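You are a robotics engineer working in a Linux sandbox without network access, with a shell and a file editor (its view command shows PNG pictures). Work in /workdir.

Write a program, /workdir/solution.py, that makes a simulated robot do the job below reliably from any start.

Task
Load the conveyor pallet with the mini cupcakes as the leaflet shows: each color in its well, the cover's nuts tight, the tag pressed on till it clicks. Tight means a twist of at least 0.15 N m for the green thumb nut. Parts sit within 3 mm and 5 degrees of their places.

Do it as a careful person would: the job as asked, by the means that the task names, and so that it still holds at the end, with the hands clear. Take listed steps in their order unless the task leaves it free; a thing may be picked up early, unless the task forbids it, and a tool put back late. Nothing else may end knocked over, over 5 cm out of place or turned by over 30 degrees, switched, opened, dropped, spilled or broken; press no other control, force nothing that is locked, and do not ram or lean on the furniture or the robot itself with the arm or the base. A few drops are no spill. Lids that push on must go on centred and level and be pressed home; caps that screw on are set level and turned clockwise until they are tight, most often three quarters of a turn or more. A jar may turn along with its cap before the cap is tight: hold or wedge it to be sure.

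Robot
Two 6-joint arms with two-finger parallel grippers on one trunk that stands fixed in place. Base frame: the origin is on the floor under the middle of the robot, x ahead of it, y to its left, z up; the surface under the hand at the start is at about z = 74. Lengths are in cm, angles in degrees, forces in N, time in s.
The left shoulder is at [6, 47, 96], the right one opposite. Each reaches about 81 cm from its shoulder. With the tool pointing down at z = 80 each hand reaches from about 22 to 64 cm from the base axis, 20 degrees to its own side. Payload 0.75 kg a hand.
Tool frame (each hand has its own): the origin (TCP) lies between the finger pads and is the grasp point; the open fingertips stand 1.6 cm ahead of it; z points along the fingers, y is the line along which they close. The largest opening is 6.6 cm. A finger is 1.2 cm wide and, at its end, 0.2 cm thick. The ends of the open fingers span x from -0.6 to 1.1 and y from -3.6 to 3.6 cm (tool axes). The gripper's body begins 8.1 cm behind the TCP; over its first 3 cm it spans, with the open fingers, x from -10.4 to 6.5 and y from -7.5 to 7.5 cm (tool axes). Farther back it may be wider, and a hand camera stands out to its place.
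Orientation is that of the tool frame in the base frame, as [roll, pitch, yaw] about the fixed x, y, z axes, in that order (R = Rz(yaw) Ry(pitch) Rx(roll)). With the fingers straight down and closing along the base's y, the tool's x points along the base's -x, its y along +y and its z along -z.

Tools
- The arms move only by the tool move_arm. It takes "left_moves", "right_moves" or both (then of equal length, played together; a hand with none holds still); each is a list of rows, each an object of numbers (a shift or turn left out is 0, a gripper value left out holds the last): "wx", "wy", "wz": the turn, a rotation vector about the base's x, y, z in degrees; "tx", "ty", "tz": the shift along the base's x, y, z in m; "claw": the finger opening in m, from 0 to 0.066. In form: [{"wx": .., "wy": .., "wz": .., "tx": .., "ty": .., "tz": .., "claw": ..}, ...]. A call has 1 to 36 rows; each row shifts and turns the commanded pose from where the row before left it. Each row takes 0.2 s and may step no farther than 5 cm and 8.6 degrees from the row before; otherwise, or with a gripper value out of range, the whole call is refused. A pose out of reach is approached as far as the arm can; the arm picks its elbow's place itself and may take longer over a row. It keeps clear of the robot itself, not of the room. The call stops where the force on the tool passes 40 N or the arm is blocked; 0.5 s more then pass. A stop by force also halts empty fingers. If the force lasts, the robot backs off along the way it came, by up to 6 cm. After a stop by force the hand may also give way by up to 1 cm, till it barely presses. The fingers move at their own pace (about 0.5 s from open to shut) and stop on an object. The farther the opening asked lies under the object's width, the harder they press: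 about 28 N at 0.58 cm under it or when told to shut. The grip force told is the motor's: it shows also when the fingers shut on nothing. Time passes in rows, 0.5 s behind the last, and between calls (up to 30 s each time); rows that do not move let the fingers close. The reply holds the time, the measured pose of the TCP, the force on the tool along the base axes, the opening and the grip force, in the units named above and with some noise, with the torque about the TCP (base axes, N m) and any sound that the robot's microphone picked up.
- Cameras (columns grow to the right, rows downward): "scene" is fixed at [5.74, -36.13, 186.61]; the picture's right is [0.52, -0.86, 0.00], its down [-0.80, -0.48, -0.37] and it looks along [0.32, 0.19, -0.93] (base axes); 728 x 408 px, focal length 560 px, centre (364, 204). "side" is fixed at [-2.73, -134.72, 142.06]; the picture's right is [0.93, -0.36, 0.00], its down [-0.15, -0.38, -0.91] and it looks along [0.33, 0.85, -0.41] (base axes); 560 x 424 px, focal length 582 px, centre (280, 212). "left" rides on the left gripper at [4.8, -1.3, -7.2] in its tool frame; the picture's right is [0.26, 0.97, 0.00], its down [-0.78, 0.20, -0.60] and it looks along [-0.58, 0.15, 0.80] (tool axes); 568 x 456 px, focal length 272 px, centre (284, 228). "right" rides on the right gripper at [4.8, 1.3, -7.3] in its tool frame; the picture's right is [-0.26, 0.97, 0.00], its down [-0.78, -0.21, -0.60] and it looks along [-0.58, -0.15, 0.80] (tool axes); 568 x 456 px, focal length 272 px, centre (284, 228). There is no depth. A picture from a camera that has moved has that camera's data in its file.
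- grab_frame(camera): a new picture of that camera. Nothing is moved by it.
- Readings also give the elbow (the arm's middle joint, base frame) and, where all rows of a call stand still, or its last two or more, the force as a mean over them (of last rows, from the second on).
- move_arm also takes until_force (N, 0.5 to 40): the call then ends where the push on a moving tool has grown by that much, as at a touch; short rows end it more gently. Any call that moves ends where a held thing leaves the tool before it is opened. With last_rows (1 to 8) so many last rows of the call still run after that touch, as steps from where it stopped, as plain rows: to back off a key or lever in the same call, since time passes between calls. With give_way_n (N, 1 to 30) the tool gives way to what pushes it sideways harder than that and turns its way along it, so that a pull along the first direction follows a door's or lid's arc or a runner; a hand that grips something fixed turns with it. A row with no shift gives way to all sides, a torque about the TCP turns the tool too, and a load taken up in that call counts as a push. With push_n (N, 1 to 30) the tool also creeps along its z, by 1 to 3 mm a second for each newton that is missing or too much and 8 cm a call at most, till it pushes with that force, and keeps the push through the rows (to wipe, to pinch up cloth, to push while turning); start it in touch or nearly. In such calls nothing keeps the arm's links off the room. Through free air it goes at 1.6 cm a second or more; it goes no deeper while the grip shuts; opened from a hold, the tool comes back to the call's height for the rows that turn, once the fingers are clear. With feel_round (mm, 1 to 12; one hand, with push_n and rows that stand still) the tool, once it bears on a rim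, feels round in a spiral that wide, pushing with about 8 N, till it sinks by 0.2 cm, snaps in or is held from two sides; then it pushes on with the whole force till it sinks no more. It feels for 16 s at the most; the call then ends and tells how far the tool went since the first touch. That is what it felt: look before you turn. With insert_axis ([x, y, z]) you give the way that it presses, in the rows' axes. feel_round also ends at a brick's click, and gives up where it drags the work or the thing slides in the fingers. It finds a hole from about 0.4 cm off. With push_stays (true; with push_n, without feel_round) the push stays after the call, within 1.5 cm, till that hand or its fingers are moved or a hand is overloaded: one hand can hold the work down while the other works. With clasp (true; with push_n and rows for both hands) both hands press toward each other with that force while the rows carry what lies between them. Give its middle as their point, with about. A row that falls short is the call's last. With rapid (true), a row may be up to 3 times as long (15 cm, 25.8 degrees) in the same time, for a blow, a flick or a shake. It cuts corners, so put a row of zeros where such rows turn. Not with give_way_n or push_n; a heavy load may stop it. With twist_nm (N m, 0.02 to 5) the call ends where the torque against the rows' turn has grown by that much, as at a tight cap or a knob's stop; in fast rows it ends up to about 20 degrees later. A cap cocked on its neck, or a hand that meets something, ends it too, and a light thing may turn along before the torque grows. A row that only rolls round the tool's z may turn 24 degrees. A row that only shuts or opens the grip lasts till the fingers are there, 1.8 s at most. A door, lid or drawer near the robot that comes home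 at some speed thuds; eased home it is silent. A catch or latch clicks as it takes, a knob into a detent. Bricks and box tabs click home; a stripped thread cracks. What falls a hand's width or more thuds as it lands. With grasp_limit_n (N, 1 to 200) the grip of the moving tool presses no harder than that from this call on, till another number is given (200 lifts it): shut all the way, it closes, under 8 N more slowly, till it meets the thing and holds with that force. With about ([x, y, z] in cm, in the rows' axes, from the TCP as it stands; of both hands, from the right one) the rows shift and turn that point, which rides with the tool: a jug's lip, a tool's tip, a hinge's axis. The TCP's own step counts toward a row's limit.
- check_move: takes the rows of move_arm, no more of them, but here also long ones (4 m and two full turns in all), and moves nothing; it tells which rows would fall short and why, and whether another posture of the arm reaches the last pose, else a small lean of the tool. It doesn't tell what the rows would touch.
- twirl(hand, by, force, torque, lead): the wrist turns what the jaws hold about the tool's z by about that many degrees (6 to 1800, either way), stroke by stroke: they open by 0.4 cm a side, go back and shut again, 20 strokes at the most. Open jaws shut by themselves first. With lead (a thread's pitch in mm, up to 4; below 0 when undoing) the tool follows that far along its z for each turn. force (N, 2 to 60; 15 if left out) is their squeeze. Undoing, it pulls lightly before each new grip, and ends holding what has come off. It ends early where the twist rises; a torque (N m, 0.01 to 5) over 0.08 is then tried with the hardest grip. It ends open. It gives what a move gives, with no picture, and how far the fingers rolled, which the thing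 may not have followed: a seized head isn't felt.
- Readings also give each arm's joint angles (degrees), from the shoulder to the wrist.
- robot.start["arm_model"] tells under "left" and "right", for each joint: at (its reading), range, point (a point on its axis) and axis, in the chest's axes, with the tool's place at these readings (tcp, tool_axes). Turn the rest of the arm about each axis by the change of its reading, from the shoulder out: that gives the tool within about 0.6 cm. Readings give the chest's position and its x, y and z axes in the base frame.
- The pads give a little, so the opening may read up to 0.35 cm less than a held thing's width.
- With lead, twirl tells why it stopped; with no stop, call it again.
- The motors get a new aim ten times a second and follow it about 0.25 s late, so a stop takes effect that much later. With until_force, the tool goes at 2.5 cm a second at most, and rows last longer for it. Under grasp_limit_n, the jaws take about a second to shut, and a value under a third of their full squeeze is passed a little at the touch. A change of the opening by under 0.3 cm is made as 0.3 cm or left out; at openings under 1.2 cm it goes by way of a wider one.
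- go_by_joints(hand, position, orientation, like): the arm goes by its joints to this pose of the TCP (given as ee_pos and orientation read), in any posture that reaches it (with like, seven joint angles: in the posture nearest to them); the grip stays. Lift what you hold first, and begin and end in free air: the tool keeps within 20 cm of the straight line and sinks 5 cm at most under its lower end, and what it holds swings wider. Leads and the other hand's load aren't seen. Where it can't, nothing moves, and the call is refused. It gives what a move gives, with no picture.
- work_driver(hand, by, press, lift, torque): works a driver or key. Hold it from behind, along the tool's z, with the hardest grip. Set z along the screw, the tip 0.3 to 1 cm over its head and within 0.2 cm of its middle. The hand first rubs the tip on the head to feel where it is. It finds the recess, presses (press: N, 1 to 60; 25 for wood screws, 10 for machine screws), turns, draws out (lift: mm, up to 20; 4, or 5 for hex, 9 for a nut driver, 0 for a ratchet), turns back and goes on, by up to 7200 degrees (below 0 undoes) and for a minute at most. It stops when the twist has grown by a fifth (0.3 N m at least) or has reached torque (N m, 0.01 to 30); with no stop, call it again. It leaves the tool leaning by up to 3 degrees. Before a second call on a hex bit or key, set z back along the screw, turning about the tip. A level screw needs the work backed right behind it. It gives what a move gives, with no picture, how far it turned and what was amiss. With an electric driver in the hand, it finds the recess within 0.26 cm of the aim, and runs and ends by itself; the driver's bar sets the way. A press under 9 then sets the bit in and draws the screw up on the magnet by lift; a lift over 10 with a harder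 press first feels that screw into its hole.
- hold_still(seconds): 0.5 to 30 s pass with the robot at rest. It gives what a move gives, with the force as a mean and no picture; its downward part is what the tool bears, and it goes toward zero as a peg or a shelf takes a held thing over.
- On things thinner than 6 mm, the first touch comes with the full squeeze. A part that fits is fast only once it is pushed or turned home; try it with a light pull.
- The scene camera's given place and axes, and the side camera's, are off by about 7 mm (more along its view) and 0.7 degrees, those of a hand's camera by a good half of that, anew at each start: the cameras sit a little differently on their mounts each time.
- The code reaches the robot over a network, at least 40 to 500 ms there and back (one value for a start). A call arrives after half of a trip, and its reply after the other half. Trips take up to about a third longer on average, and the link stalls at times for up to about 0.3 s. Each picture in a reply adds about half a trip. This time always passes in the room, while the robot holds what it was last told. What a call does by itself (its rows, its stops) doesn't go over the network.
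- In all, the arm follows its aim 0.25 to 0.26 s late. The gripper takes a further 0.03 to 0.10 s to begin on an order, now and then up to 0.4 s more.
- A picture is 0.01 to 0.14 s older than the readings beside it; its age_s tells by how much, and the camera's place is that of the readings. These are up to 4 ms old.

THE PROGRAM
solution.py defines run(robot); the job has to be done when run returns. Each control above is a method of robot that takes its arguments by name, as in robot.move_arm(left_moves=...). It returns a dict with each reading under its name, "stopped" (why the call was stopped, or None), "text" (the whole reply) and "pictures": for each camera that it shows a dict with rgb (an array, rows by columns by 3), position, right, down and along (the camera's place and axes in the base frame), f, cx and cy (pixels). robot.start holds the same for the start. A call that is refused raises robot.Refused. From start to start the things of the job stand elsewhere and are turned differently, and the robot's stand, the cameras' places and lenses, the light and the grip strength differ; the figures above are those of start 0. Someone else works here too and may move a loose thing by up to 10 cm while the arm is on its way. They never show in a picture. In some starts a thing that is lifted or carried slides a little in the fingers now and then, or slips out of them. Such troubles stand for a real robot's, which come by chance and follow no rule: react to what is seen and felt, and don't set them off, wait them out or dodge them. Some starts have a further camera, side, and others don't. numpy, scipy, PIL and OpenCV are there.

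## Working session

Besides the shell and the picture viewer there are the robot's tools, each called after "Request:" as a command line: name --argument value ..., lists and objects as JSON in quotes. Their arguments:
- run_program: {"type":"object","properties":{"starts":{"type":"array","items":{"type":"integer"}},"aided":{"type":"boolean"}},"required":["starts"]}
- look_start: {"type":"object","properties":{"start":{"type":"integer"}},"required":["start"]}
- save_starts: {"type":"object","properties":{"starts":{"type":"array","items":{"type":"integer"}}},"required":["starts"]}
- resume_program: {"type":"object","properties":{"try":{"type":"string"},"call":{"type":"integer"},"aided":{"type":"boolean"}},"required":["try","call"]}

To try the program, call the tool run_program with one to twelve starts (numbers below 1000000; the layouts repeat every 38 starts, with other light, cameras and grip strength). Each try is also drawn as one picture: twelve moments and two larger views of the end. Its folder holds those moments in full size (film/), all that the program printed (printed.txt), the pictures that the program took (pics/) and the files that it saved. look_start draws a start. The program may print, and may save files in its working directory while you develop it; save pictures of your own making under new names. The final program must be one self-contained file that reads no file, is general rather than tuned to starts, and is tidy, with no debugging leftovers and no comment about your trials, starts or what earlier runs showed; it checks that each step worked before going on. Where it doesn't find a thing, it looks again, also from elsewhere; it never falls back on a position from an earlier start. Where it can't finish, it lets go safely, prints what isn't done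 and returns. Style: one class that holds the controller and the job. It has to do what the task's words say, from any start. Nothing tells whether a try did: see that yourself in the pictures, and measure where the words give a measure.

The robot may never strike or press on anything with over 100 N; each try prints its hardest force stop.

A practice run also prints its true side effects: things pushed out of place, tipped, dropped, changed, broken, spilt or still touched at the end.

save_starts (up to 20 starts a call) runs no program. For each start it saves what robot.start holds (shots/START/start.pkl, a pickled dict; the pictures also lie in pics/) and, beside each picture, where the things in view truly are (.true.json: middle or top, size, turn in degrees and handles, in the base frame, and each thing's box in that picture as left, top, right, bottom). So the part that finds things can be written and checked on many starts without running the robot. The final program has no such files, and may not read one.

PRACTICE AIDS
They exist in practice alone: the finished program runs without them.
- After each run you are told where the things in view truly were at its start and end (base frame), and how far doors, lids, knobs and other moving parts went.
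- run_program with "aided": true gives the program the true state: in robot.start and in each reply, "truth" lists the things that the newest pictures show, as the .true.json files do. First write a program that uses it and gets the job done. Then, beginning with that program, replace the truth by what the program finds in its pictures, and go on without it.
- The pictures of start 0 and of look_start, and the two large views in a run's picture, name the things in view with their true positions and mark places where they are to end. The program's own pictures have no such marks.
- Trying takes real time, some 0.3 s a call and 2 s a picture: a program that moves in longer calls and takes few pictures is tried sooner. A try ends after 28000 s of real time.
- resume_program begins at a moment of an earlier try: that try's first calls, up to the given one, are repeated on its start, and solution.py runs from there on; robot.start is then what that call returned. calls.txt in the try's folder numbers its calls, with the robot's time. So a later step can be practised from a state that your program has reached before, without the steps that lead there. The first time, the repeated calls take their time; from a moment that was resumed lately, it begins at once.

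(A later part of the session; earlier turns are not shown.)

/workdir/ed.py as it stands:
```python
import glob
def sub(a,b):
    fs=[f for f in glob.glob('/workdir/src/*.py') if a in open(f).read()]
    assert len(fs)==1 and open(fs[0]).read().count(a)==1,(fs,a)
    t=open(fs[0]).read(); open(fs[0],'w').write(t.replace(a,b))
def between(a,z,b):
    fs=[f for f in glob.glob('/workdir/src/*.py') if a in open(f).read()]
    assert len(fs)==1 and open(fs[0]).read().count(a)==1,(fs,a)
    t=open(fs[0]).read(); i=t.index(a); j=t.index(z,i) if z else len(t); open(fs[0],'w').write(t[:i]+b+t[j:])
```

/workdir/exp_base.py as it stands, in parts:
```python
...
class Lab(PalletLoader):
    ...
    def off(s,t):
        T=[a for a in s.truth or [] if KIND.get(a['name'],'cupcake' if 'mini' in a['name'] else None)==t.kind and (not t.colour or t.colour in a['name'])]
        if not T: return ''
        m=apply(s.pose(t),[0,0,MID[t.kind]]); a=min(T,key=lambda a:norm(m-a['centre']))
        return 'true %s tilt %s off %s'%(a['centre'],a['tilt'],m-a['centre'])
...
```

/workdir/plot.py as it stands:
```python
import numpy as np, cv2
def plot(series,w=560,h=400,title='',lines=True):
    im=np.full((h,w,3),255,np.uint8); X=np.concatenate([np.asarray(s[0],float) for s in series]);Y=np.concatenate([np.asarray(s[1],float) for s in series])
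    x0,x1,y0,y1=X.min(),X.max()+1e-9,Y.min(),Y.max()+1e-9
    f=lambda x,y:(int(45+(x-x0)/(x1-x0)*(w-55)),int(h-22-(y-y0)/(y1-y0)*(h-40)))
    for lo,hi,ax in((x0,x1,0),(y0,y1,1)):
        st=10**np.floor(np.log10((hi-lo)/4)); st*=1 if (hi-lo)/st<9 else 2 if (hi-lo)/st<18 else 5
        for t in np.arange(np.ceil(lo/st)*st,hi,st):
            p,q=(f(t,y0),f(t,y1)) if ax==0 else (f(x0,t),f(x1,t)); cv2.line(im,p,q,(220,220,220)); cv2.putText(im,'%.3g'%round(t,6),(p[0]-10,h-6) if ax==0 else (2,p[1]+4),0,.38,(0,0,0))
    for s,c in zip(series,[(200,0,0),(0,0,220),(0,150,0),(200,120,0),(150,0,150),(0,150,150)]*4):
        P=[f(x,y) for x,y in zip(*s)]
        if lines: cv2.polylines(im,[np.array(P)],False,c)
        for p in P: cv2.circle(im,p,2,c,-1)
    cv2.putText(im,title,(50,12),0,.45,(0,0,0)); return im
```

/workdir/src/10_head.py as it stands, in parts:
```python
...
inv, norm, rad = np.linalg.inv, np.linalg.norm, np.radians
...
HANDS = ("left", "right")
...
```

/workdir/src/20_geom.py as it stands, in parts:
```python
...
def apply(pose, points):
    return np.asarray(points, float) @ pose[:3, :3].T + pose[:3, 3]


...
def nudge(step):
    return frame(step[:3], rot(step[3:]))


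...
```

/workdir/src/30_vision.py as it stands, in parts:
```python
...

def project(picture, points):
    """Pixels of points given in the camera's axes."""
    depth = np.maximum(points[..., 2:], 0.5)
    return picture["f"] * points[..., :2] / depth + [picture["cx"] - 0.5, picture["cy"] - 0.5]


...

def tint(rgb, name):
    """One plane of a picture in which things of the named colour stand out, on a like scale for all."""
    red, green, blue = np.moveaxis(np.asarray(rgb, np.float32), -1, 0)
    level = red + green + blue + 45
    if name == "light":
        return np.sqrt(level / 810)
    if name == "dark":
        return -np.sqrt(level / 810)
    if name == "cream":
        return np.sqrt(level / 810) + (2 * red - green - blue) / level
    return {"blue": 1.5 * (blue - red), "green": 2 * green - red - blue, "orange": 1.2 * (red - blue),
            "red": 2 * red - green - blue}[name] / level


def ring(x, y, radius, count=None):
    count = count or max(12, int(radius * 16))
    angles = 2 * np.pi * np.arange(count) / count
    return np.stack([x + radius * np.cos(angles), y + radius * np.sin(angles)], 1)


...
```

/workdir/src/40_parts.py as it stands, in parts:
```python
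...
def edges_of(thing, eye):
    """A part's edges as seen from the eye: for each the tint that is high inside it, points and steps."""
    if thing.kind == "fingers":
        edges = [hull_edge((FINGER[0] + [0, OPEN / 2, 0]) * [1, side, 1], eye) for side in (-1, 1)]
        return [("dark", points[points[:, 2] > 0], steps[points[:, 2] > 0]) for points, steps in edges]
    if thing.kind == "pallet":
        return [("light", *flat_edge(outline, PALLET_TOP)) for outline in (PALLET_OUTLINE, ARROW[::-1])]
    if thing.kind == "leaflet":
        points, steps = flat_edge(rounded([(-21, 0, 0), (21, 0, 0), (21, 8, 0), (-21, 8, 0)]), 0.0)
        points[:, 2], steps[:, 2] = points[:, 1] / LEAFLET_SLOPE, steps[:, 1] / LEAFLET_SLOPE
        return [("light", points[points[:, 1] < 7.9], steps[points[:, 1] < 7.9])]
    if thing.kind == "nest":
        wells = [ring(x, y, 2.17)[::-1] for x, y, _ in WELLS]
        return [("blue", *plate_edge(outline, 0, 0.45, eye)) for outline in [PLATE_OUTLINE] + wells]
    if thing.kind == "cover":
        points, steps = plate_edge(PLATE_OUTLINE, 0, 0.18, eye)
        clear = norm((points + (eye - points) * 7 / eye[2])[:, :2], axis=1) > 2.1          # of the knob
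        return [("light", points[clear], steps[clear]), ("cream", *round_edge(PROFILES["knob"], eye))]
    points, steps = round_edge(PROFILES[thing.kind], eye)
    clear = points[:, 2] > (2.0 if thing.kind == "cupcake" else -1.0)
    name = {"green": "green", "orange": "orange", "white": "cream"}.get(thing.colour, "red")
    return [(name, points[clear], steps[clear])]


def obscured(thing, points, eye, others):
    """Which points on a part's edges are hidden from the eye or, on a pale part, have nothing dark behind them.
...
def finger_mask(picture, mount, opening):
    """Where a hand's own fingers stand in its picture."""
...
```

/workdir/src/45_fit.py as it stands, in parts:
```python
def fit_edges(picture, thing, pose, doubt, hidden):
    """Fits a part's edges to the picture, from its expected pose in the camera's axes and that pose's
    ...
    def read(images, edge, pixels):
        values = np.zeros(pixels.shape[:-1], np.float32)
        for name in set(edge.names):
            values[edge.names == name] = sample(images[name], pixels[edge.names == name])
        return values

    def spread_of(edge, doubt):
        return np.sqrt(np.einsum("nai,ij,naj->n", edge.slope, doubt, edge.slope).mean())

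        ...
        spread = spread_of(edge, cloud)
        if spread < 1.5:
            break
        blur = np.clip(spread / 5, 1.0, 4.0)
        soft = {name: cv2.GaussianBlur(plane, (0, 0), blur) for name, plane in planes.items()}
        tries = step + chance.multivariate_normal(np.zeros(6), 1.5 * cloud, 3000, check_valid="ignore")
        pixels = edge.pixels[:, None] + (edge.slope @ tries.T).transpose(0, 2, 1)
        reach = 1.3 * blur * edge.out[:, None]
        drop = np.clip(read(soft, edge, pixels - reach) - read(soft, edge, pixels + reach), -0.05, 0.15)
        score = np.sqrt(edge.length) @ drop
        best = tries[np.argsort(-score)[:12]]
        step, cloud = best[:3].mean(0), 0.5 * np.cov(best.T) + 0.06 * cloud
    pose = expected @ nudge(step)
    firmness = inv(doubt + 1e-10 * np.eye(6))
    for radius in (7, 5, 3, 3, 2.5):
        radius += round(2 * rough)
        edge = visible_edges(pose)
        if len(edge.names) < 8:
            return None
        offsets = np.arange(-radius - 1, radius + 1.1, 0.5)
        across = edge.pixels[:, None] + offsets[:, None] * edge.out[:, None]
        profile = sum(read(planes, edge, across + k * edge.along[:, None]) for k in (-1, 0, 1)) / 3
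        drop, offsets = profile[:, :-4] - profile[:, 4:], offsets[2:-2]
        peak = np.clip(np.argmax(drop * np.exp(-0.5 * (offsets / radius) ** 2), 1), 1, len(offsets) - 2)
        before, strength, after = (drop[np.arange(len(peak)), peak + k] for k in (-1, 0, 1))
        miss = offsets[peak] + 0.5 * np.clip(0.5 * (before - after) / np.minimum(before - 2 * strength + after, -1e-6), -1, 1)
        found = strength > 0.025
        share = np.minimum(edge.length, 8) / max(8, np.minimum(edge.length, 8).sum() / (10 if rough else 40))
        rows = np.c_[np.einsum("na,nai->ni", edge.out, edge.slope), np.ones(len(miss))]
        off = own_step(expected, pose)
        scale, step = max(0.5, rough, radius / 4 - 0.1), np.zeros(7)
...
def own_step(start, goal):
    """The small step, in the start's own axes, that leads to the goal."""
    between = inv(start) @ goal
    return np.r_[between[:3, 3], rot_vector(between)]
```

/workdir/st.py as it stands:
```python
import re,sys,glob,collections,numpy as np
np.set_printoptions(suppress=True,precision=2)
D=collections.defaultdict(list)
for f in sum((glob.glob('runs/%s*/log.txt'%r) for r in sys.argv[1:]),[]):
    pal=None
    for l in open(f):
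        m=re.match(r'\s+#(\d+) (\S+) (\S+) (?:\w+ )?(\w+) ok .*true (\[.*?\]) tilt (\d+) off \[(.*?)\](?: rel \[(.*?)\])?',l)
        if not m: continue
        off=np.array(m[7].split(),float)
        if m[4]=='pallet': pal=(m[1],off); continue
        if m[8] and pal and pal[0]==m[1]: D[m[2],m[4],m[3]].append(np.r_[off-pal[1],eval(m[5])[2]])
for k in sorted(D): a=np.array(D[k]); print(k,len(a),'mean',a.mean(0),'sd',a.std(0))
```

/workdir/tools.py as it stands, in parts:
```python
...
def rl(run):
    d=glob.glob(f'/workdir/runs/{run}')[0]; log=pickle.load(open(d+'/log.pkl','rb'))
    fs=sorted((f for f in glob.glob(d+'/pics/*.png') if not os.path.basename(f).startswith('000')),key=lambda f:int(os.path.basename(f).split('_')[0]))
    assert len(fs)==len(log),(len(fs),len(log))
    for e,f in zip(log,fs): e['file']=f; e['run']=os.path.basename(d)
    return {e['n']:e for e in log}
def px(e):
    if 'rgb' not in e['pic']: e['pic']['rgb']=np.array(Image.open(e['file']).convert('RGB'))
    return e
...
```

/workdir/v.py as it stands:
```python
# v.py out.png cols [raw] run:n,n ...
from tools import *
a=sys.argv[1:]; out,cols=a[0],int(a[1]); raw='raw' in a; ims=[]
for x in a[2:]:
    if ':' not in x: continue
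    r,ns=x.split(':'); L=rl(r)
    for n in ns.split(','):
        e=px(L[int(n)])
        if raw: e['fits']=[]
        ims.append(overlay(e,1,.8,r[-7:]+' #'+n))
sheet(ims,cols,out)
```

View /workdir/v/leafs.png

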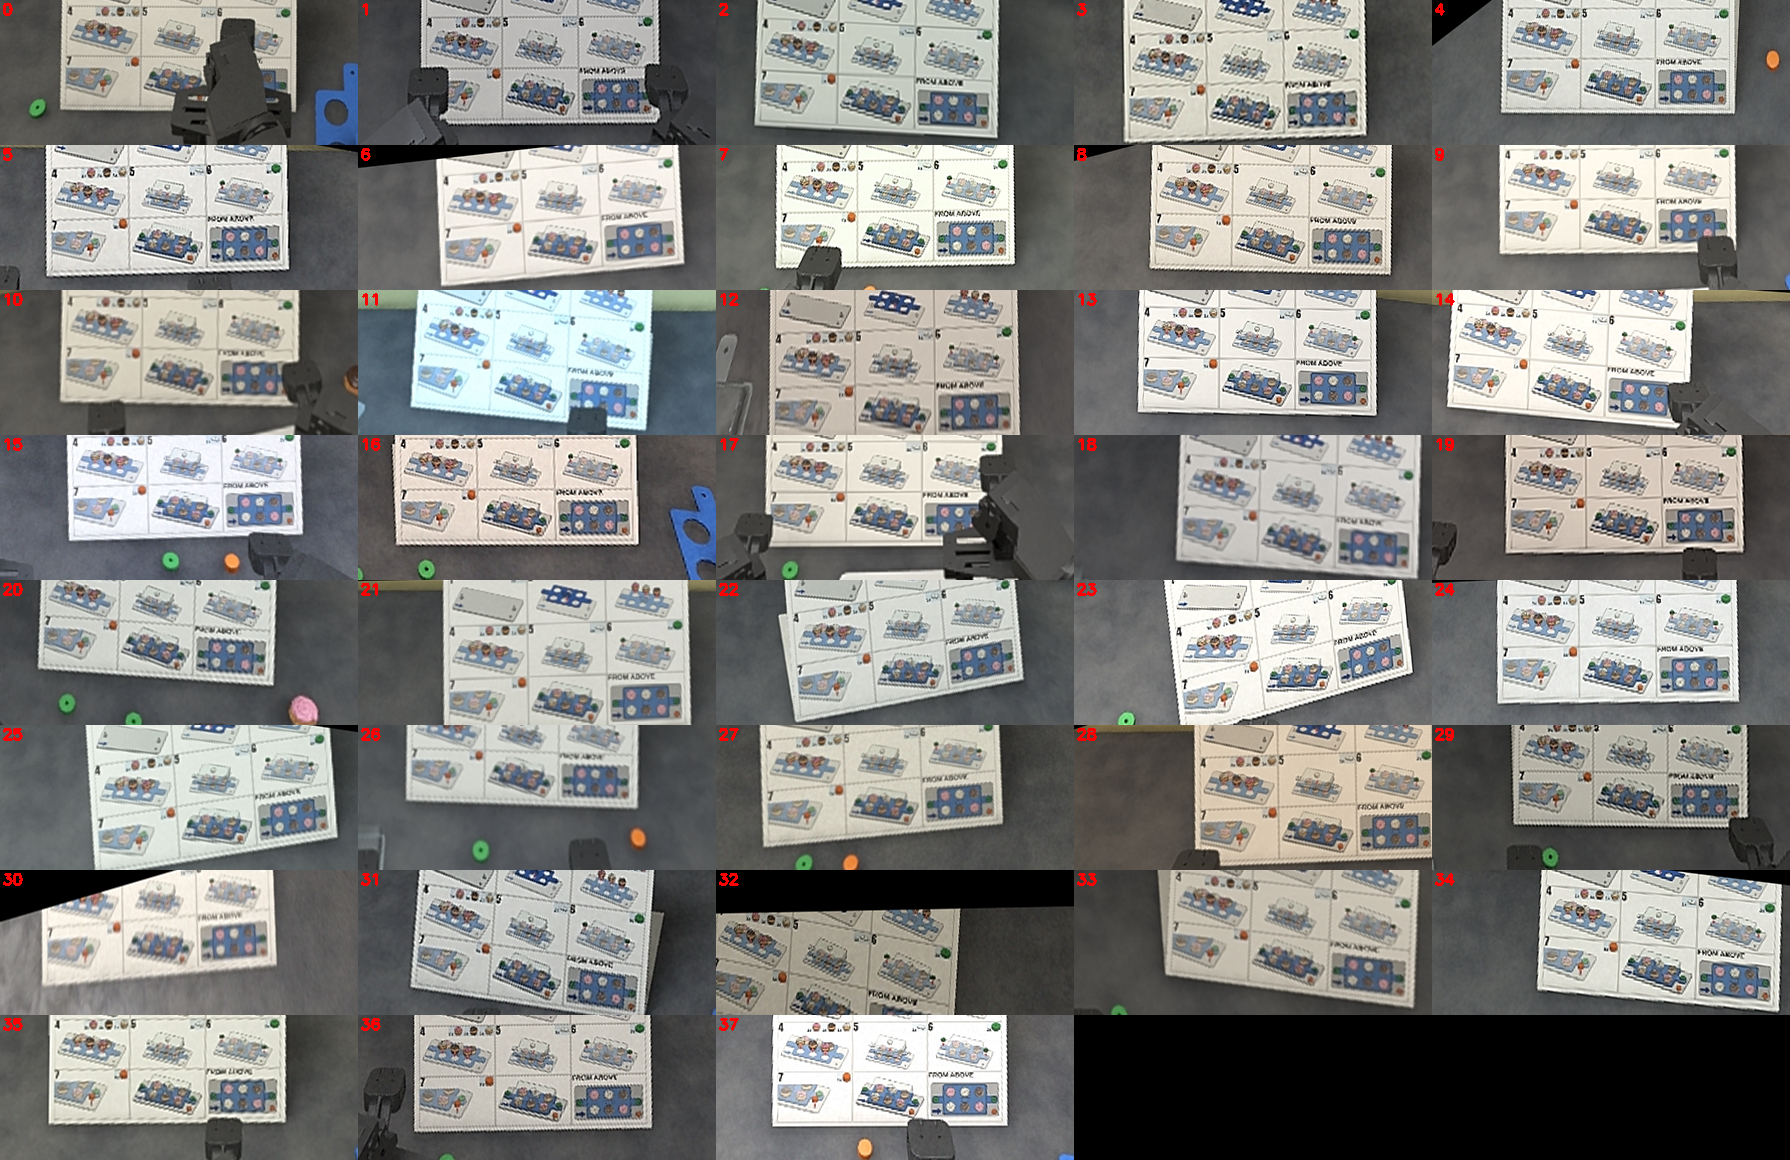

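View /workdir/v/leaf2.png

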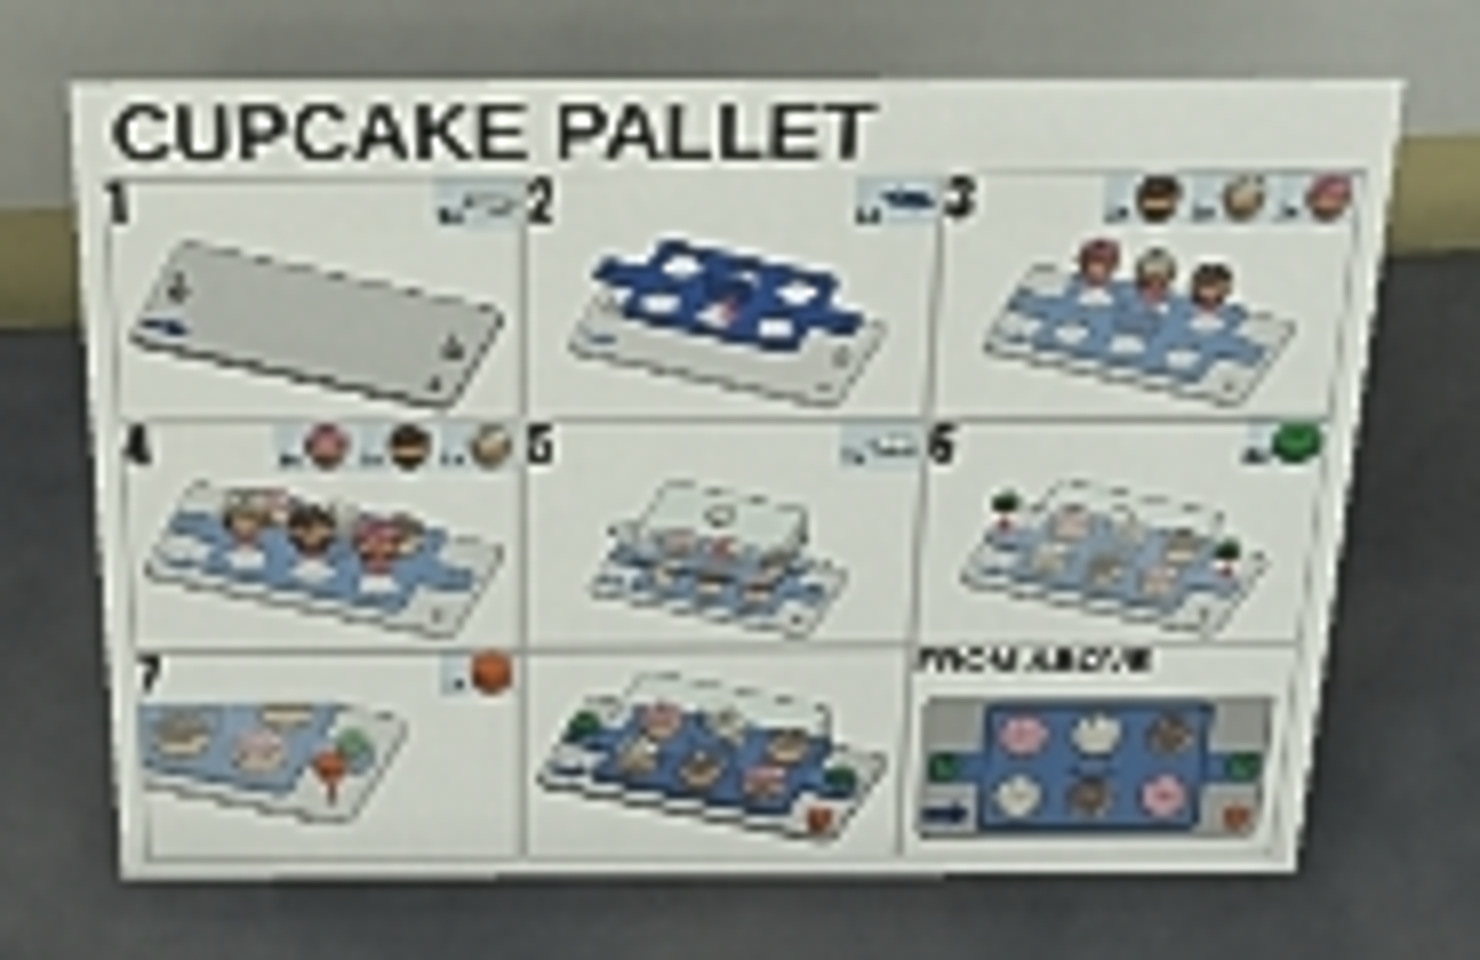

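```bash
cd /workdir && python3 st.py 027 | cut -c1-150; for s in 1 2 4 6 9 11 12 24 0 8; do echo "start $s"; grep -E "^ROLL|== screw_on" runs/027_start$s/log.txt | awk '/screw_on/{printf "\n  "} /ROLL/{printf "%s%s%s:%.2f/%.1f ", substr($2,1,1),"",($5=="25)")?"H":"",$6,$8}'; echo; done
```

```text
('check_seat', 'cover', 'right') 10 mean [-0.02 -0.05 -0.08 80.5 ] sd [0.06 0.05 0.06 0.  ]
('check_seat', 'cupcake', 'left') 19 mean [-0.03 -0.02 -0.02 77.9 ] sd [0.06 0.06 0.06 0.  ]
('check_seat', 'cupcake', 'right') 49 mean [-0.03 -0.05 -0.04 77.9 ] sd [0.09 0.06 0.04 0.  ]
('check_seat', 'nest', 'left') 31 mean [-0.   -0.04 -0.08 77.8 ] sd [0.05 0.05 0.02 0.  ]
('check_seat', 'nest', 'right') 59 mean [ 0.01 -0.02 -0.09 77.8 ] sd [0.05 0.05 0.02 0.  ]
('check_seat', 'nut', 'left') 10 mean [ 0.01 -0.03 -0.15 77.8 ] sd [0.1  0.03 0.04 0.  ]
('check_seat', 'nut', 'right') 10 mean [ 0.01  0.02 -0.12 77.8 ] sd [0.1  0.04 0.05 0.  ]
('check_seat', 'tag', 'left') 2 mean [ 0.06 -0.04 -0.15 76.15] sd [0.   0.01 0.01 0.05]
('check_seat', 'tag', 'right') 16 mean [ 0.04 -0.03 -0.2  76.18] sd [0.11 0.06 0.04 0.12]
('ear_height', 'cover', 'right') 57 mean [-0.   -0.05 -0.06 82.59] sd [0.06 0.07 0.07 2.32]
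('ear_height', 'nest', 'left') 104 mean [-0.03 -0.04 -0.05 79.2 ] sd [0.07 0.07 0.04 1.52]
('ear_height', 'nest', 'right') 56 mean [-0.01 -0.01 -0.08 77.8 ] sd [0.04 0.05 0.01 0.  ]
('recheck', 'nut', 'left') 2 mean [ 0.06 -0.06 -0.18 77.8 ] sd [0.02 0.04 0.01 0.  ]
('recheck', 'tag', 'right') 9 mean [-0.03  0.05 -0.27 76.2 ] sd [0.08 0.04 0.11 0.  ]
('screw_on', 'nut', 'left') 226 mean [ 0.01 -0.03 -0.13 77.97] sd [0.1  0.05 0.05 0.21]
('screw_on', 'nut', 'right') 144 mean [ 0.02  0.02 -0.09 78.05] sd [0.1  0.04 0.04 0.19]
('watch', 'cupcake', 'left') 37 mean [ 0.09 -0.   -0.17 81.28] sd [0.11 0.09 0.11 1.66]
('watch', 'cupcake', 'right') 94 mean [ 0.06 -0.01 -0.16 81.26] sd [0.13 0.08 0.12 1.64]
('watch', 'nest', 'left') 38 mean [-0.01 -0.01 -0.08 77.8 ] sd [0.05 0.05 0.02 0.  ]
('watch', 'nest', 'right') 96 mean [ 0.01 -0.03 -0.09 77.8 ] sd [0.04 0.04 0.02 0.  ]
('watch', 'nut', 'left') 30 mean [ 0.01 -0.07 -0.15 80.01] sd [0.1  0.05 0.04 1.75]
('watch', 'nut', 'right') 30 mean [ 0.06  0.05 -0.12 80.02] sd [0.11 0.06 0.05 1.76]
('watch', 'tag', 'left') 3 mean [ 0.04 -0.08 -0.24 78.27] sd [0.04 0.02 0.03 1.53]
('watch', 'tag', 'right') 27 mean [ 0.01  0.   -0.17 78.27] sd [0.11 0.06 0.06 1.81]
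start 1

  l:0.13/2.6 l:0.15/2.6 l:0.15/2.6 l:0.13/2.7 l:0.16/2.7 l:0.12/2.7 l:0.10/2.7 l:0.12/2.7 l:0.12/2.6 l:0.12/2.6 l:0.07/2.6 l:0.23/2.7 l:0.09/2.5 l:-0.06/2.4 l:-0.04/2.4 l:0.10/2.4 l:0.29/2.6 lH:-0.09/2.4 lH:0.39/2.5 
  r:0.05/2.7 r:0.07/2.6 r:0.06/2.6 r:0.10/2.7 r:0.09/2.7 r:0.08/2.7 r:0.09/2.6 r:0.06/2.6 r:0.21/2.7 rH:0.17/2.7 rH:0.15/2.6 rH:0.05/2.5 rH:0.10/2.7 rH:0.06/2.6 rH:0.04/2.5 rH:0.07/2.7 rH:0.07/2.6 rH:0.08/2.5 rH:0.14/2.7 rH:0.29/2.7 
start 2

  l:0.15/2.7 l:0.10/2.7 l:0.11/2.7 l:0.11/2.7 l:0.16/2.7 l:0.14/2.6 l:0.14/2.6 l:0.11/2.6 l:0.12/2.6 l:0.17/2.6 l:0.16/2.6 l:0.24/2.6 lH:0.64/2.6 
  
  r:0.13/2.7 r:0.19/2.7 r:0.12/2.6 r:0.15/2.6 r:0.08/2.6 r:0.15/2.6 r:0.16/2.7 r:0.18/2.7 r:0.14/2.7 r:0.17/2.6 r:0.18/2.6 r:0.34/2.6 rH:0.52/2.6 
start 4

  l:0.07/2.7 l:0.09/2.7 l:0.05/2.7 l:0.11/2.7 l:0.05/2.7 l:0.13/2.7 l:0.14/2.6 l:0.09/2.6 l:0.07/2.6 l:0.10/2.7 l:0.09/2.7 l:0.25/2.7 lH:0.50/2.6 
  r:0.19/2.7 r:0.17/2.6 r:0.14/2.6 r:0.17/2.6 r:0.16/2.6 r:0.16/2.7 r:0.11/2.7 r:0.16/2.7 r:0.10/2.7 r:0.11/2.6 r:0.16/2.6 r:0.13/2.6 r:0.28/2.2 rH:0.47/2.6 
start 6

  l:0.17/2.7 l:0.16/2.7 l:0.16/2.7 l:0.12/2.7 l:0.11/2.6 l:0.14/2.6 l:0.13/2.6 l:0.12/2.6 l:0.14/2.6 l:0.13/2.7 l:0.19/2.7 l:0.26/2.6 lH:0.22/2.6 lH:0.39/2.7 
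  r:0.12/2.6 r:0.07/2.7 r:0.06/2.7 r:0.16/2.6 r:0.17/2.7 r:0.09/2.6 r:0.15/2.6 r:0.09/2.6 r:0.15/2.7 r:0.15/2.7 r:0.11/2.6 r:0.30/2.6 rH:0.50/2.5 
start 9

  l:0.15/2.7 l:0.12/2.7 l:0.19/2.7 l:0.15/2.7 l:0.14/2.7 l:0.13/2.7 l:0.16/2.7 l:0.16/2.7 l:0.15/2.6 l:0.16/2.6 l:0.18/2.6 l:0.16/2.7 l:0.05/2.5 l:0.36/2.6 lH:0.22/2.5 lH:0.25/2.5 lH:0.29/2.5 lH:0.26/2.5 lH:0.17/2.6 lH:0.24/2.5 lH:0.13/2.6 lH:0.29/2.5 lH:0.15/2.6 lH:0.32/2.5 lH:0.28/2.5 lH:0.27/2.5 lH:0.34/2.5 
  r:0.14/2.6 r:0.08/2.6 r:0.18/2.7 r:0.13/2.7 r:0.13/2.7 r:0.13/2.6 r:0.11/2.6 r:0.13/2.6 r:0.14/2.6 r:0.07/2.7 r:0.14/2.7 r:0.18/2.6 r:0.25/2.7 rH:0.42/2.6 
start 11

  r:0.12/2.6 r:0.06/2.7 r:0.10/2.7 r:0.12/2.7 r:0.11/2.6 r:0.07/2.6 r:0.06/2.6 r:0.13/2.7 r:0.12/2.6 r:0.10/2.6 r:0.05/2.6 r:0.28/2.6 rH:0.47/2.5 
  l:0.12/2.7 l:0.16/2.7 l:0.09/2.6 l:0.17/2.6 l:0.02/2.6 l:0.07/2.7 l:0.12/2.7 l:0.13/2.7 l:0.08/2.7 l:0.15/2.6 l:0.10/2.6 l:0.31/2.6 lH:0.50/2.6 
start 12

  l:0.13/2.7 l:0.12/2.7 l:0.10/2.7 l:0.04/2.7 l:0.13/2.6 l:0.07/2.6 l:0.13/2.6 l:0.12/2.7 l:0.11/2.7 l:0.10/2.7 l:0.09/2.6 l:0.12/2.6 l:0.25/2.5 lH:0.53/2.4 
  r:0.12/2.7 r:0.13/2.6 r:0.13/2.6 r:0.11/2.6 r:0.14/2.7 r:0.12/2.7 r:0.15/2.6 r:0.11/2.6 r:0.11/2.6 r:0.13/2.7 r:0.14/2.7 r:0.26/2.6 rH:0.55/2.6 
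start 24

  l:0.12/2.7 l:0.10/2.7 l:0.15/2.6 l:0.07/2.6 l:0.08/2.6 l:0.12/2.6 l:0.11/2.6 l:0.13/2.6 l:0.12/2.6 l:0.11/2.7 l:0.14/2.7 l:0.14/2.6 l:0.17/2.6 l:0.13/2.7 l:0.09/2.7 l:0.17/2.7 l:0.18/2.6 l:0.04/2.2 l:0.08/2.2 l:0.13/2.2 l:-0.07/2.2 l:0.07/2.2 l:0.10/2.5 l:0.06/2.5 l:0.24/2.6 lH:0.05/2.5 lH:0.46/2.6 
  r:0.15/2.7 r:0.11/2.7 r:0.15/2.6 r:0.07/2.6 r:0.12/2.6 r:0.07/2.7 r:0.06/2.7 r:0.13/2.7 r:0.11/2.6 r:0.08/2.6 r:0.11/2.6 r:0.08/2.6 r:0.31/2.6 rH:0.37/2.6 
start 0

  r:0.14/2.7 r:0.10/2.6 r:0.11/2.6 r:0.12/2.6 r:0.09/2.7 r:0.17/2.7 r:0.16/2.7 r:0.10/2.6 r:0.13/2.6 r:0.07/2.6 r:0.18/2.7 r:0.22/2.6 rH:0.23/2.6 rH:0.25/2.2 rH:0.29/2.2 rH:0.25/2.2 rH:0.45/2.6 
  l:0.17/2.6 l:0.10/2.6 l:0.13/2.7 l:0.14/2.7 l:0.12/2.7 l:0.15/2.7 l:0.11/2.6 l:0.12/2.6 l:0.13/2.6 l:0.15/2.6 l:0.11/2.7 l:0.33/2.7 lH:0.02/2.3 lH:0.05/2.3 lH:0.24/2.5 lH:0.21/2.5 lH:0.22/2.6 lH:0.34/2.5 
start 8

  l:0.13/2.6 l:0.11/2.7 l:0.14/2.6 l:0.10/2.6 l:0.10/2.6 l:0.13/2.6 l:0.12/2.6 l:0.16/2.6 l:0.09/2.7 l:0.08/2.6 l:0.10/2.7 l:0.03/2.6 l:0.11/2.5 l:0.20/2.5 l:0.20/2.5 l:0.18/2.5 l:0.15/2.5 l:0.22/2.5 lH:0.19/2.5 lH:0.24/2.5 lH:0.26/2.5 lH:0.26/2.4 lH:0.22/2.4 lH:0.18/2.5 lH:0.24/2.5 lH:0.24/2.5 lH:0.21/2.5 lH:0.24/2.5 lH:0.25/2.5 lH:0.24/2.5 
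  lH:0.12/2.6 lH:0.20/2.5 lH:0.15/2.5 lH:0.19/2.5 lH:0.24/2.5 lH:0.18/2.5 lH:0.21/2.5 lH:0.18/2.5 lH:0.18/2.6 lH:0.15/2.6 lH:0.22/2.5 lH:0.18/2.6 lH:-0.01/1.5 lH:0.17/2.5 lH:0.09/2.0 lH:0.08/2.1 lH:0.17/2.6 lH:0.21/2.5 lH:0.01/2.5 lH:0.14/2.5 lH:0.19/2.6 lH:0.16/2.5 lH:0.19/2.5 lH:0.10/1.9 lH:0.04/2.1 lH:0.17/2.6 lH:0.07/2.1 lH:0.13/2.1 lH:0.21/2.5 lH:0.14/2.6 
  lH:0.11/2.5 lH:0.13/2.6 lH:0.21/2.5 lH:0.15/2.5 lH:0.16/2.5 lH:0.21/2.5 lH:0.15/2.5 lH:0.40/2.1 
  r:0.08/2.7 r:0.17/2.7 r:0.16/2.7 r:0.13/2.6 r:0.09/2.6 r:0.17/2.7 r:0.12/2.7 r:0.16/2.7 r:0.17/2.6 r:0.15/2.6 r:0.15/2.6 r:0.33/2.6 rH:0.46/2.6 
```

```bash
cd /workdir && cat tools.py && python3 v.py v/a.png 3 027_start10:76,80,84 027_start5:104,110,116
```

```text
import glob,pickle,sys
exec(''.join(open(f).read() for f in sorted(glob.glob('/workdir/src/*.py'))))
from an import grid
from scipy import ndimage as ndi
from plot import plot
np.set_printoptions(suppress=True,precision=2,linewidth=200)
def rlog(run): return pickle.load(open(glob.glob(f'/workdir/runs/{run}')[0]+'/log.pkl','rb'))
def views_of(log,kind,tag=None,k=0):
    out=[]
    for e in log:
        if e['cam'] in HANDS and (tag is None or e['tag']==tag):
            P=[p for kk,c,p in e['things'] if kk==kind][k]
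            out.append((e['pic'],inv(e['eye'])@P,finger_mask(e['pic'],inv(e['tools'][e['cam']])@e['eye'],e['reply'][e['cam']+'_grip_width'])))
    return out
def ticks(im,x0,x1,y0,y1,res,txt=''):
    st=.5 if x1-x0<7 else 1
    for x in np.arange(np.ceil(x0/st)*st,x1,st): X=int((x-x0)*res); cv2.line(im,(X,0),(X,6),(255,0,0)); cv2.putText(im,'%g'%x,(X-10,16),0,.33,(255,0,0))
    for y in np.arange(np.ceil(y0/st)*st,y1,st): Y=int((y1-y)*res); cv2.line(im,(0,Y),(6,Y),(255,0,0)); cv2.putText(im,'%g'%y,(8,Y+3),0,.33,(255,0,0))
    cv2.putText(im,txt,(40,im.shape[0]-5),0,.4,(255,255,0)); return im
def stack(views,z,x0,x1,y0,y1,res,maxd=35,grad=False,gain=1,plane='xy'):
    u,v=np.meshgrid(x0+(np.arange(int((x1-x0)*res))+.5)/res,y1-(np.arange(int((y1-y0)*res))+.5)/res)
    X=np.stack({'xy':[u,v,0*u+z],'xz':[u,0*u+z,v],'yz':[0*u+z,u,v]}[plane],-1); acc=0;W=1e-6
    for p,M,mask in views:
        C=apply(M,X); q=project(p,C); w=(sample(np.pad(1-mask[1:-1,1:-1],1).astype(np.float32),q)>.99)&(norm(C,axis=-1)<maxd)&(C[...,2]>1)
        im=cv2.remap(p['rgb'],*np.moveaxis(q.astype(np.float32),-1,0),cv2.INTER_CUBIC).astype(np.float32)
        if grad:
            g=np.sqrt(im.mean(2)+10); g=np.hypot(ndi.gaussian_filter(g,1.5,order=(0,1)),ndi.gaussian_filter(g,1.5,order=(1,0))); im=np.repeat((g*res/grad).clip(0,1)[...,None]*400,3,2)
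        acc=acc+im*w[...,None];W=W+w[...,None]
    return ticks((gain*acc/W).clip(0,255).astype(np.uint8).copy(),x0,x1,y0,y1,res,'%s %g'%(plane,z))
def overlay(e,S=1,gamma=.7,label=''):
    im=cv2.resize((255*(e['pic']['rgb']/255.)**gamma).astype(np.uint8),None,fx=S,fy=S,interpolation=cv2.INTER_CUBIC)
    for kind,ok,f in e.get('fits',[]):
        if f:
            for u,g in zip(f[0],f[1]): cv2.circle(im,tuple(int(round(x*4)) for x in (u+.5)*S-.5),4,((0,255,0) if ok else (255,255,0)) if g else (255,0,0),-1,shift=2)
    cv2.putText(im,label+' '+e['tag']+' '+e['cam'],(4,im.shape[0]-6),0,.45,(255,255,0))
    return im
import os
from PIL import Image
def rl(run):
    d=glob.glob(f'/workdir/runs/{run}')[0]; log=pickle.load(open(d+'/log.pkl','rb'))
    fs=sorted((f for f in glob.glob(d+'/pics/*.png') if not os.path.basename(f).startswith('000')),key=lambda f:int(os.path.basename(f).split('_')[0]))
    assert len(fs)==len(log),(len(fs),len(log))
    for e,f in zip(log,fs): e['file']=f; e['run']=os.path.basename(d)
    return {e['n']:e for e in log}
def px(e):
    if 'rgb' not in e['pic']: e['pic']['rgb']=np.array(Image.open(e['file']).convert('RGB'))
    return e
def sheet(ims,cols,name):
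    h=max(i.shape[0] for i in ims); w=max(i.shape[1] for i in ims); rows=-(-len(ims)//cols)
    out=np.zeros((rows*h,cols*w,3),np.uint8)
    for k,i in enumerate(ims): out[k//cols*h:k//cols*h+i.shape[0],k%cols*w:k%cols*w+i.shape[1]]=i
    Image.fromarray(out).save(name)
```

View /workdir/v/a.png

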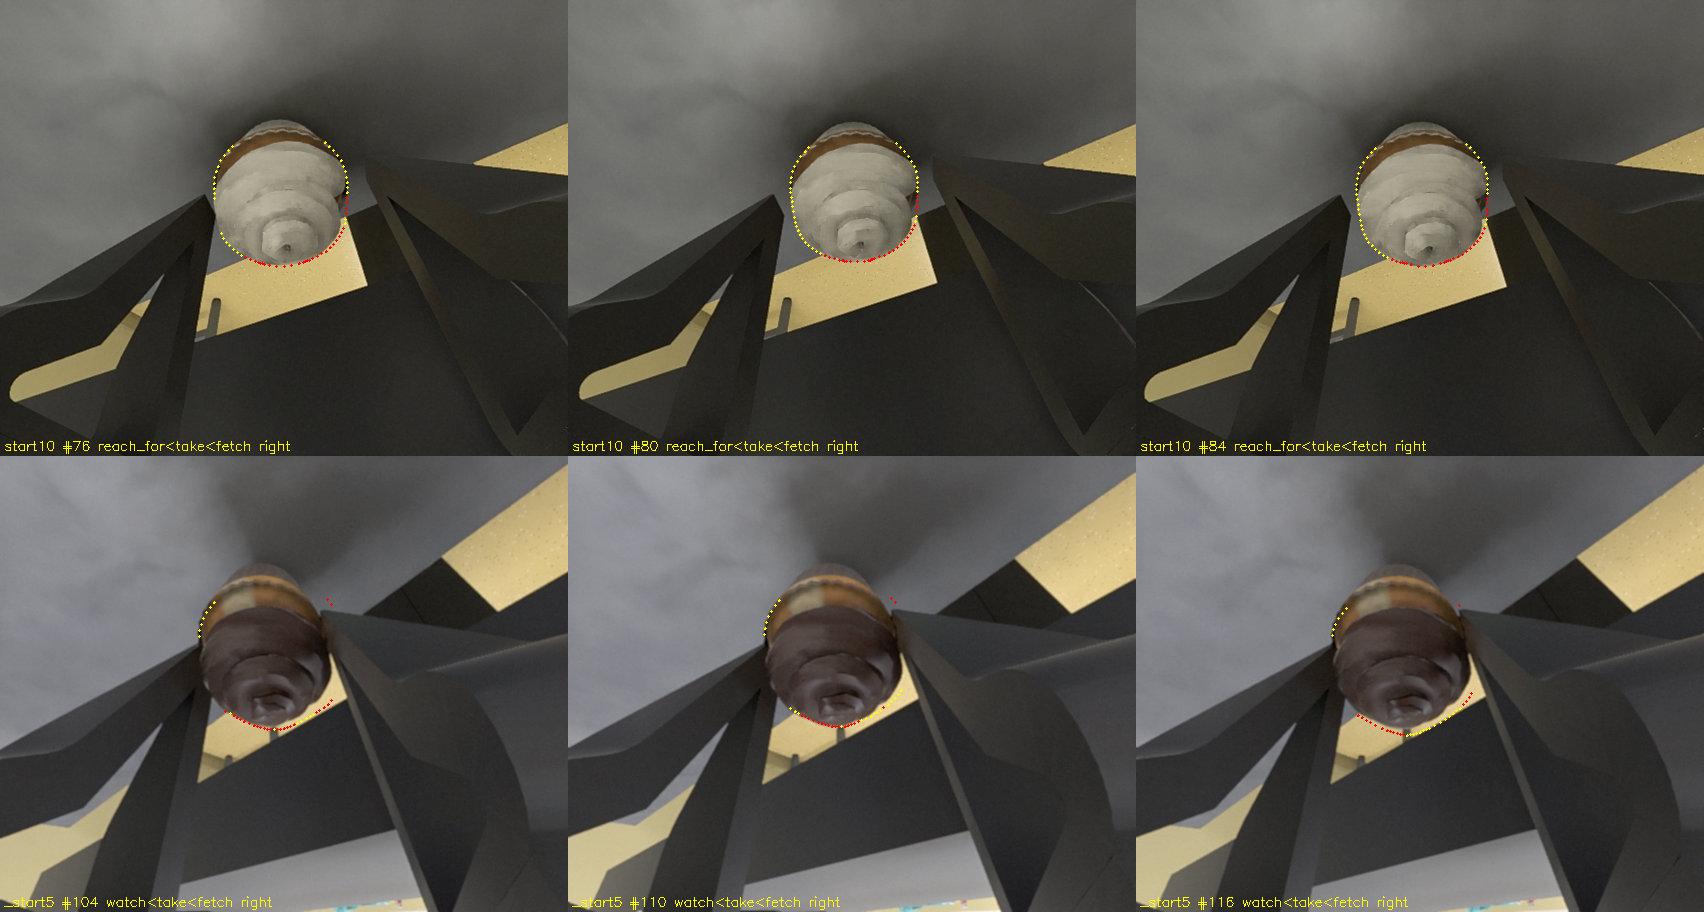

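```bash
cd /workdir && cp -r src src_027 && python3 - <<'E'
from ed import *
sub('''    return {"blue": 1.5 * (blue - red), "green": 2 * green - red - blue, "orange": 1.2 * (red - blue),
            "red": 2 * red - green - blue}[name] / level''','''    return {"blue": 1.5 * (blue - red), "green": 2 * green - red - blue, "orange": 1.2 * (red - blue),
            "red": 1.6 * red - 2.1 * green + 0.5 * blue}[name] / level''')
sub('''    def spread_of(edge, doubt):''','''    def contrast(inner, outer):
        """What lies behind a white cupcake may be paler than it."""
        return np.maximum(inner - outer, 0.6 * (outer - inner)) if thing.colour == "white" else inner - outer

    def spread_of(edge, doubt):''')
sub('''np.clip(read(soft, edge, pixels - reach) - read(soft, edge, pixels + reach), -0.05, 0.15)''','''np.clip(contrast(read(soft, edge, pixels - reach), read(soft, edge, pixels + reach)), -0.05, 0.15)''')
sub('''drop, offsets = profile[:, :-4] - profile[:, 4:], offsets[2:-2]''','''drop, offsets = contrast(profile[:, :-4], profile[:, 4:]), offsets[2:-2]''')
E
python3 refit.py v/a.png 3 cupcake 027_start10:76 | head -1
cat > cupev.py <<'E'
import sys,glob,pickle,numpy as np
src=sys.argv[1]
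import tools
from tools import *
exec(''.join(open(f).read() for f in sorted(glob.glob('/workdir/%s/*.py'%src))))
def refit(e,T,step,spread):
    px(e); thing=SimpleNamespace(kind=T[0],colour=T[1]); others=[(k,inv(p)) for k,c,p in e['things'] if p is not T[2]]
    mask=finger_mask(e['pic'],inv(e['tools'][e['cam']])@e['eye'],e['opening'][e['cam']]) if e['cam'] in HANDS else np.zeros(e['pic']['rgb'].shape[:2],np.uint8)
    hid=lambda points,pixels,pose:(mask[tuple(pixels.round().astype(int).T[::-1])]>0)|obscured(thing,apply(e['eye']@pose,points),e['eye'][:3,3],others)
    P=inv(e['eye'])@T[2]
    f=fit_edges(e['pic'],thing,P@nudge(step),np.diag(spread**2),hid)
    if f: f.off=own_step(P,f.pose)
    return f
rng=np.random.default_rng(1); R=[]
sp=np.r_[.15,.15,.08,rad([.7,.7,.7])]
for st in (0,1,2,4,5,6,8,9,10,11,12,24):
    L=rl('027_start%d'%st)
    for n,e in L.items():
        if e['cam'] in HANDS and any(f[0]=='cupcake' for f in e['fits']) and (n%3==0 or any(f[0]=='cupcake' and f[1] is False for f in e['fits'])):
            T=min((t for t in e['things'] if t[0]=='cupcake'),key=lambda t:norm((t[2]-e['tools'][e['cam']])[:2,3]))
            f=refit(e,T,sp*rng.normal(size=6)*.7,sp)
            if f: R.append((st,n,T[1],f.part,f.length,f.surprise,norm(f.off[:2])))
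            del e['pic']['rgb']
for c in('white','brown','pink'):
    a=np.array([r[3:] for r in R if r[2]==c]); print(src,c,len(a),'part pct',np.percentile(a[:,0],[0,5,25,50]),'off',np.percentile(a[:,3],[50,90,100]),'surp',np.percentile(a[:,2],[50,90,100]))
print([(r[0],r[1],r[2],round(r[3],2)) for r in R if r[3]<.7])
E
(python3 cupev.py src > v/c1.txt & python3 cupev.py src_027 > v/c2.txt; wait); cat v/c2.txt v/c1.txt
```

```text
027_start10 76 right None None 0.0s
src_027 white 81 part pct [0.   0.76 0.89 0.96] off [0.05 0.11 0.16] surp [0.68 2.17 6.04]
src_027 brown 91 part pct [0.   0.53 0.87 0.94] off [0.04 0.14 0.28] surp [0.56 1.34 2.83]
src_027 pink 67 part pct [0.52 0.79 0.9  0.93] off [0.05 0.1  0.36] surp [0.53 1.64 3.66]
[(5, 30, 'pink', np.float64(0.52)), (5, 90, 'brown', np.float64(0.7)), (5, 104, 'brown', np.float64(0.61)), (5, 105, 'brown', np.float64(0.43)), (5, 110, 'brown', np.float64(0.35)), (5, 111, 'brown', np.float64(0.53)), (5, 116, 'brown', np.float64(0.53)), (5, 117, 'brown', np.float64(0.54)), (10, 76, 'white', np.float64(0.53)), (10, 80, 'white', np.float64(0.65)), (10, 84, 'white', np.float64(0.64)), (11, 12, 'brown', np.float64(0.0)), (24, 60, 'white', np.float64(0.0))]
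src white 81 part pct [0.   0.78 0.92 0.97] off [0.04 0.11 0.16] surp [0.68 2.33 6.04]
src brown 91 part pct [0.   0.59 0.77 0.87] off [0.05 0.12 0.21] surp [0.6  1.3  2.81]
src pink 67 part pct [0.43 0.77 0.87 0.92] off [0.05 0.11 0.2 ] surp [0.54 1.66 8.14]
[(2, 45, 'brown', np.float64(0.66)), (2, 72, 'brown', np.float64(0.45)), (4, 15, 'brown', np.float64(0.62)), (5, 24, 'brown', np.float64(0.62)), (5, 30, 'pink', np.float64(0.43)), (5, 90, 'brown', np.float64(0.46)), (5, 104, 'brown', np.float64(0.68)), (5, 105, 'brown', np.float64(0.7)), (8, 15, 'brown', np.float64(0.67)), (8, 24, 'brown', np.float64(0.67)), (9, 15, 'brown', np.float64(0.57)), (9, 75, 'brown', np.float64(0.68)), (11, 12, 'brown', np.float64(0.0)), (11, 81, 'brown', np.float64(0.52)), (11, 96, 'brown', np.float64(0.66)), (12, 75, 'brown', np.float64(0.67)), (24, 60, 'white', np.float64(0.0))]
```

```bash
cd /workdir && python3 - <<'E'
from ed import *
between('''def tint(rgb, name):''','''def ring(''','''def tint(rgb, name):
    """One plane of a picture in which things of the named colour stand out, on a like scale for all."""
    red, green, blue = np.moveaxis(np.asarray(rgb, np.float32), -1, 0)
    level = red + green + blue + 45
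    *weights, light = TINTS[name]
    return (weights[0] * red + weights[1] * green + weights[2] * blue) / level + light * np.sqrt(level / 810)


''')
sub('''def project(picture, points):''','''TINTS = {                         # weights of red, green and blue, and of the brightness
    "light": (0, 0, 0, 1), "dark": (0, 0, 0, -1), "blue": (-1.5, 0, 1.5, 0), "green": (-1, 2, -1, 0),
    "orange": (1.2, 0, -1.2, 0), "pink": (2, -1.5, -0.5, 0), "white": (2, -1, -1, 1), "brown": (2, -1, -1, -0.5),
}


def project(picture, points):''')
sub('''    name = {"green": "green", "orange": "orange", "white": "cream"}.get(thing.colour, "red")
    return [(name, points[clear], steps[clear])]''','''    return [(thing.colour, points[clear], steps[clear])]''')
sub('''("cream", *round_edge''','''("white", *round_edge''')
E
python3 cupev.py src; python3 v.py v/a.png 3 027_start5:30,90 027_start11:12
```

```text
src white 81 part pct [0.   0.78 0.92 0.97] off [0.04 0.11 0.16] surp [0.68 2.33 6.04]
src brown 91 part pct [0.   0.77 0.91 0.95] off [0.04 0.13 0.21] surp [0.62 1.43 3.49]
src pink 67 part pct [0.27 0.77 0.9  0.94] off [0.05 0.1  0.11] surp [0.53 1.63 3.18]
[(5, 30, 'pink', np.float64(0.27)), (5, 90, 'brown', np.float64(0.63)), (11, 12, 'brown', np.float64(0.0)), (24, 60, 'white', np.float64(0.0))]
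```

View /workdir/v/a.png

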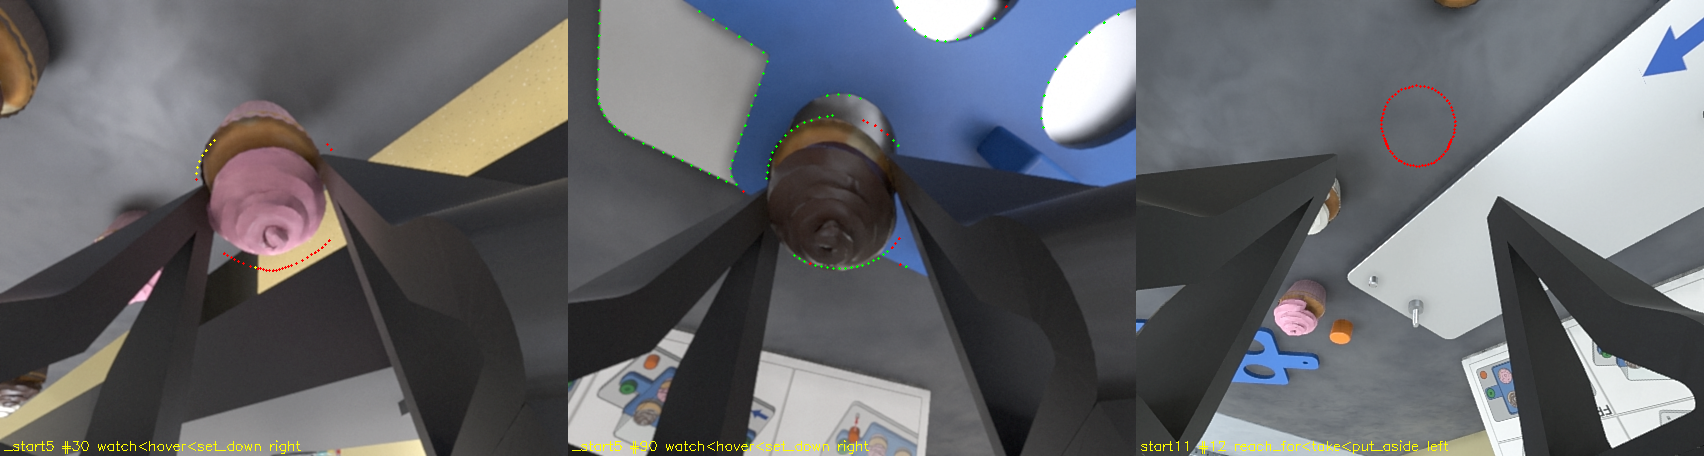

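```bash
cd /workdir && grep -H -B3 "MISHAP.*shifted" runs/02[5-7]*/log.txt | grep -E "#.*BAD|MISHAP" | cut -c1-210 | head -20
```

```text
runs/027_start1/log.txt-   #37 watch right nest BAD p0.45 l1086 s50 true [37.1, -53.8, 77.0] tilt 1 off [-0.38 -0.07  1.74] rel [ 0.29 -0.01  2.85] tl 0.1
runs/027_start1/log.txt:== MISHAP the nest has shifted in the fingers
runs/027_start5/log.txt-   #30 watch right pink cupcake BAD p0.25 l183 s0 true [24.9, -41.0, 79.3] tilt 2 off [-0.43 -0.49  0.48] rel [0.83 0.14 3.37] tl 0.2
runs/027_start5/log.txt:== MISHAP the pink cupcake has shifted in the fingers
runs/027_start5/log.txt-   #104 watch right brown cupcake BAD p0.41 l178 s1 true [24.3, 1.3, 79.5] tilt 0 off [-0.17 -0.47  0.  ] rel [0.85 0.2  3.34] tl 0.5
runs/027_start5/log.txt:== MISHAP the brown cupcake has shifted in the fingers
runs/027_start5/log.txt-   #110 watch right brown cupcake BAD p0.59 l186 s0 true [24.4, 1.7, 79.4] tilt 0 off [-0.08 -0.4   0.03] rel [0.89 0.09 3.38] tl 0.1
runs/027_start5/log.txt:== MISHAP the brown cupcake has shifted in the fingers
runs/027_start5/log.txt-   #116 watch right brown cupcake BAD p0.57 l179 s3 true [24.3, 1.6, 79.5] tilt 1 off [-0.09 -0.39 -0.04] rel [0.88 0.   3.3 ] tl 0.3
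runs/027_start5/log.txt:== MISHAP the brown cupcake has shifted in the fingers
```

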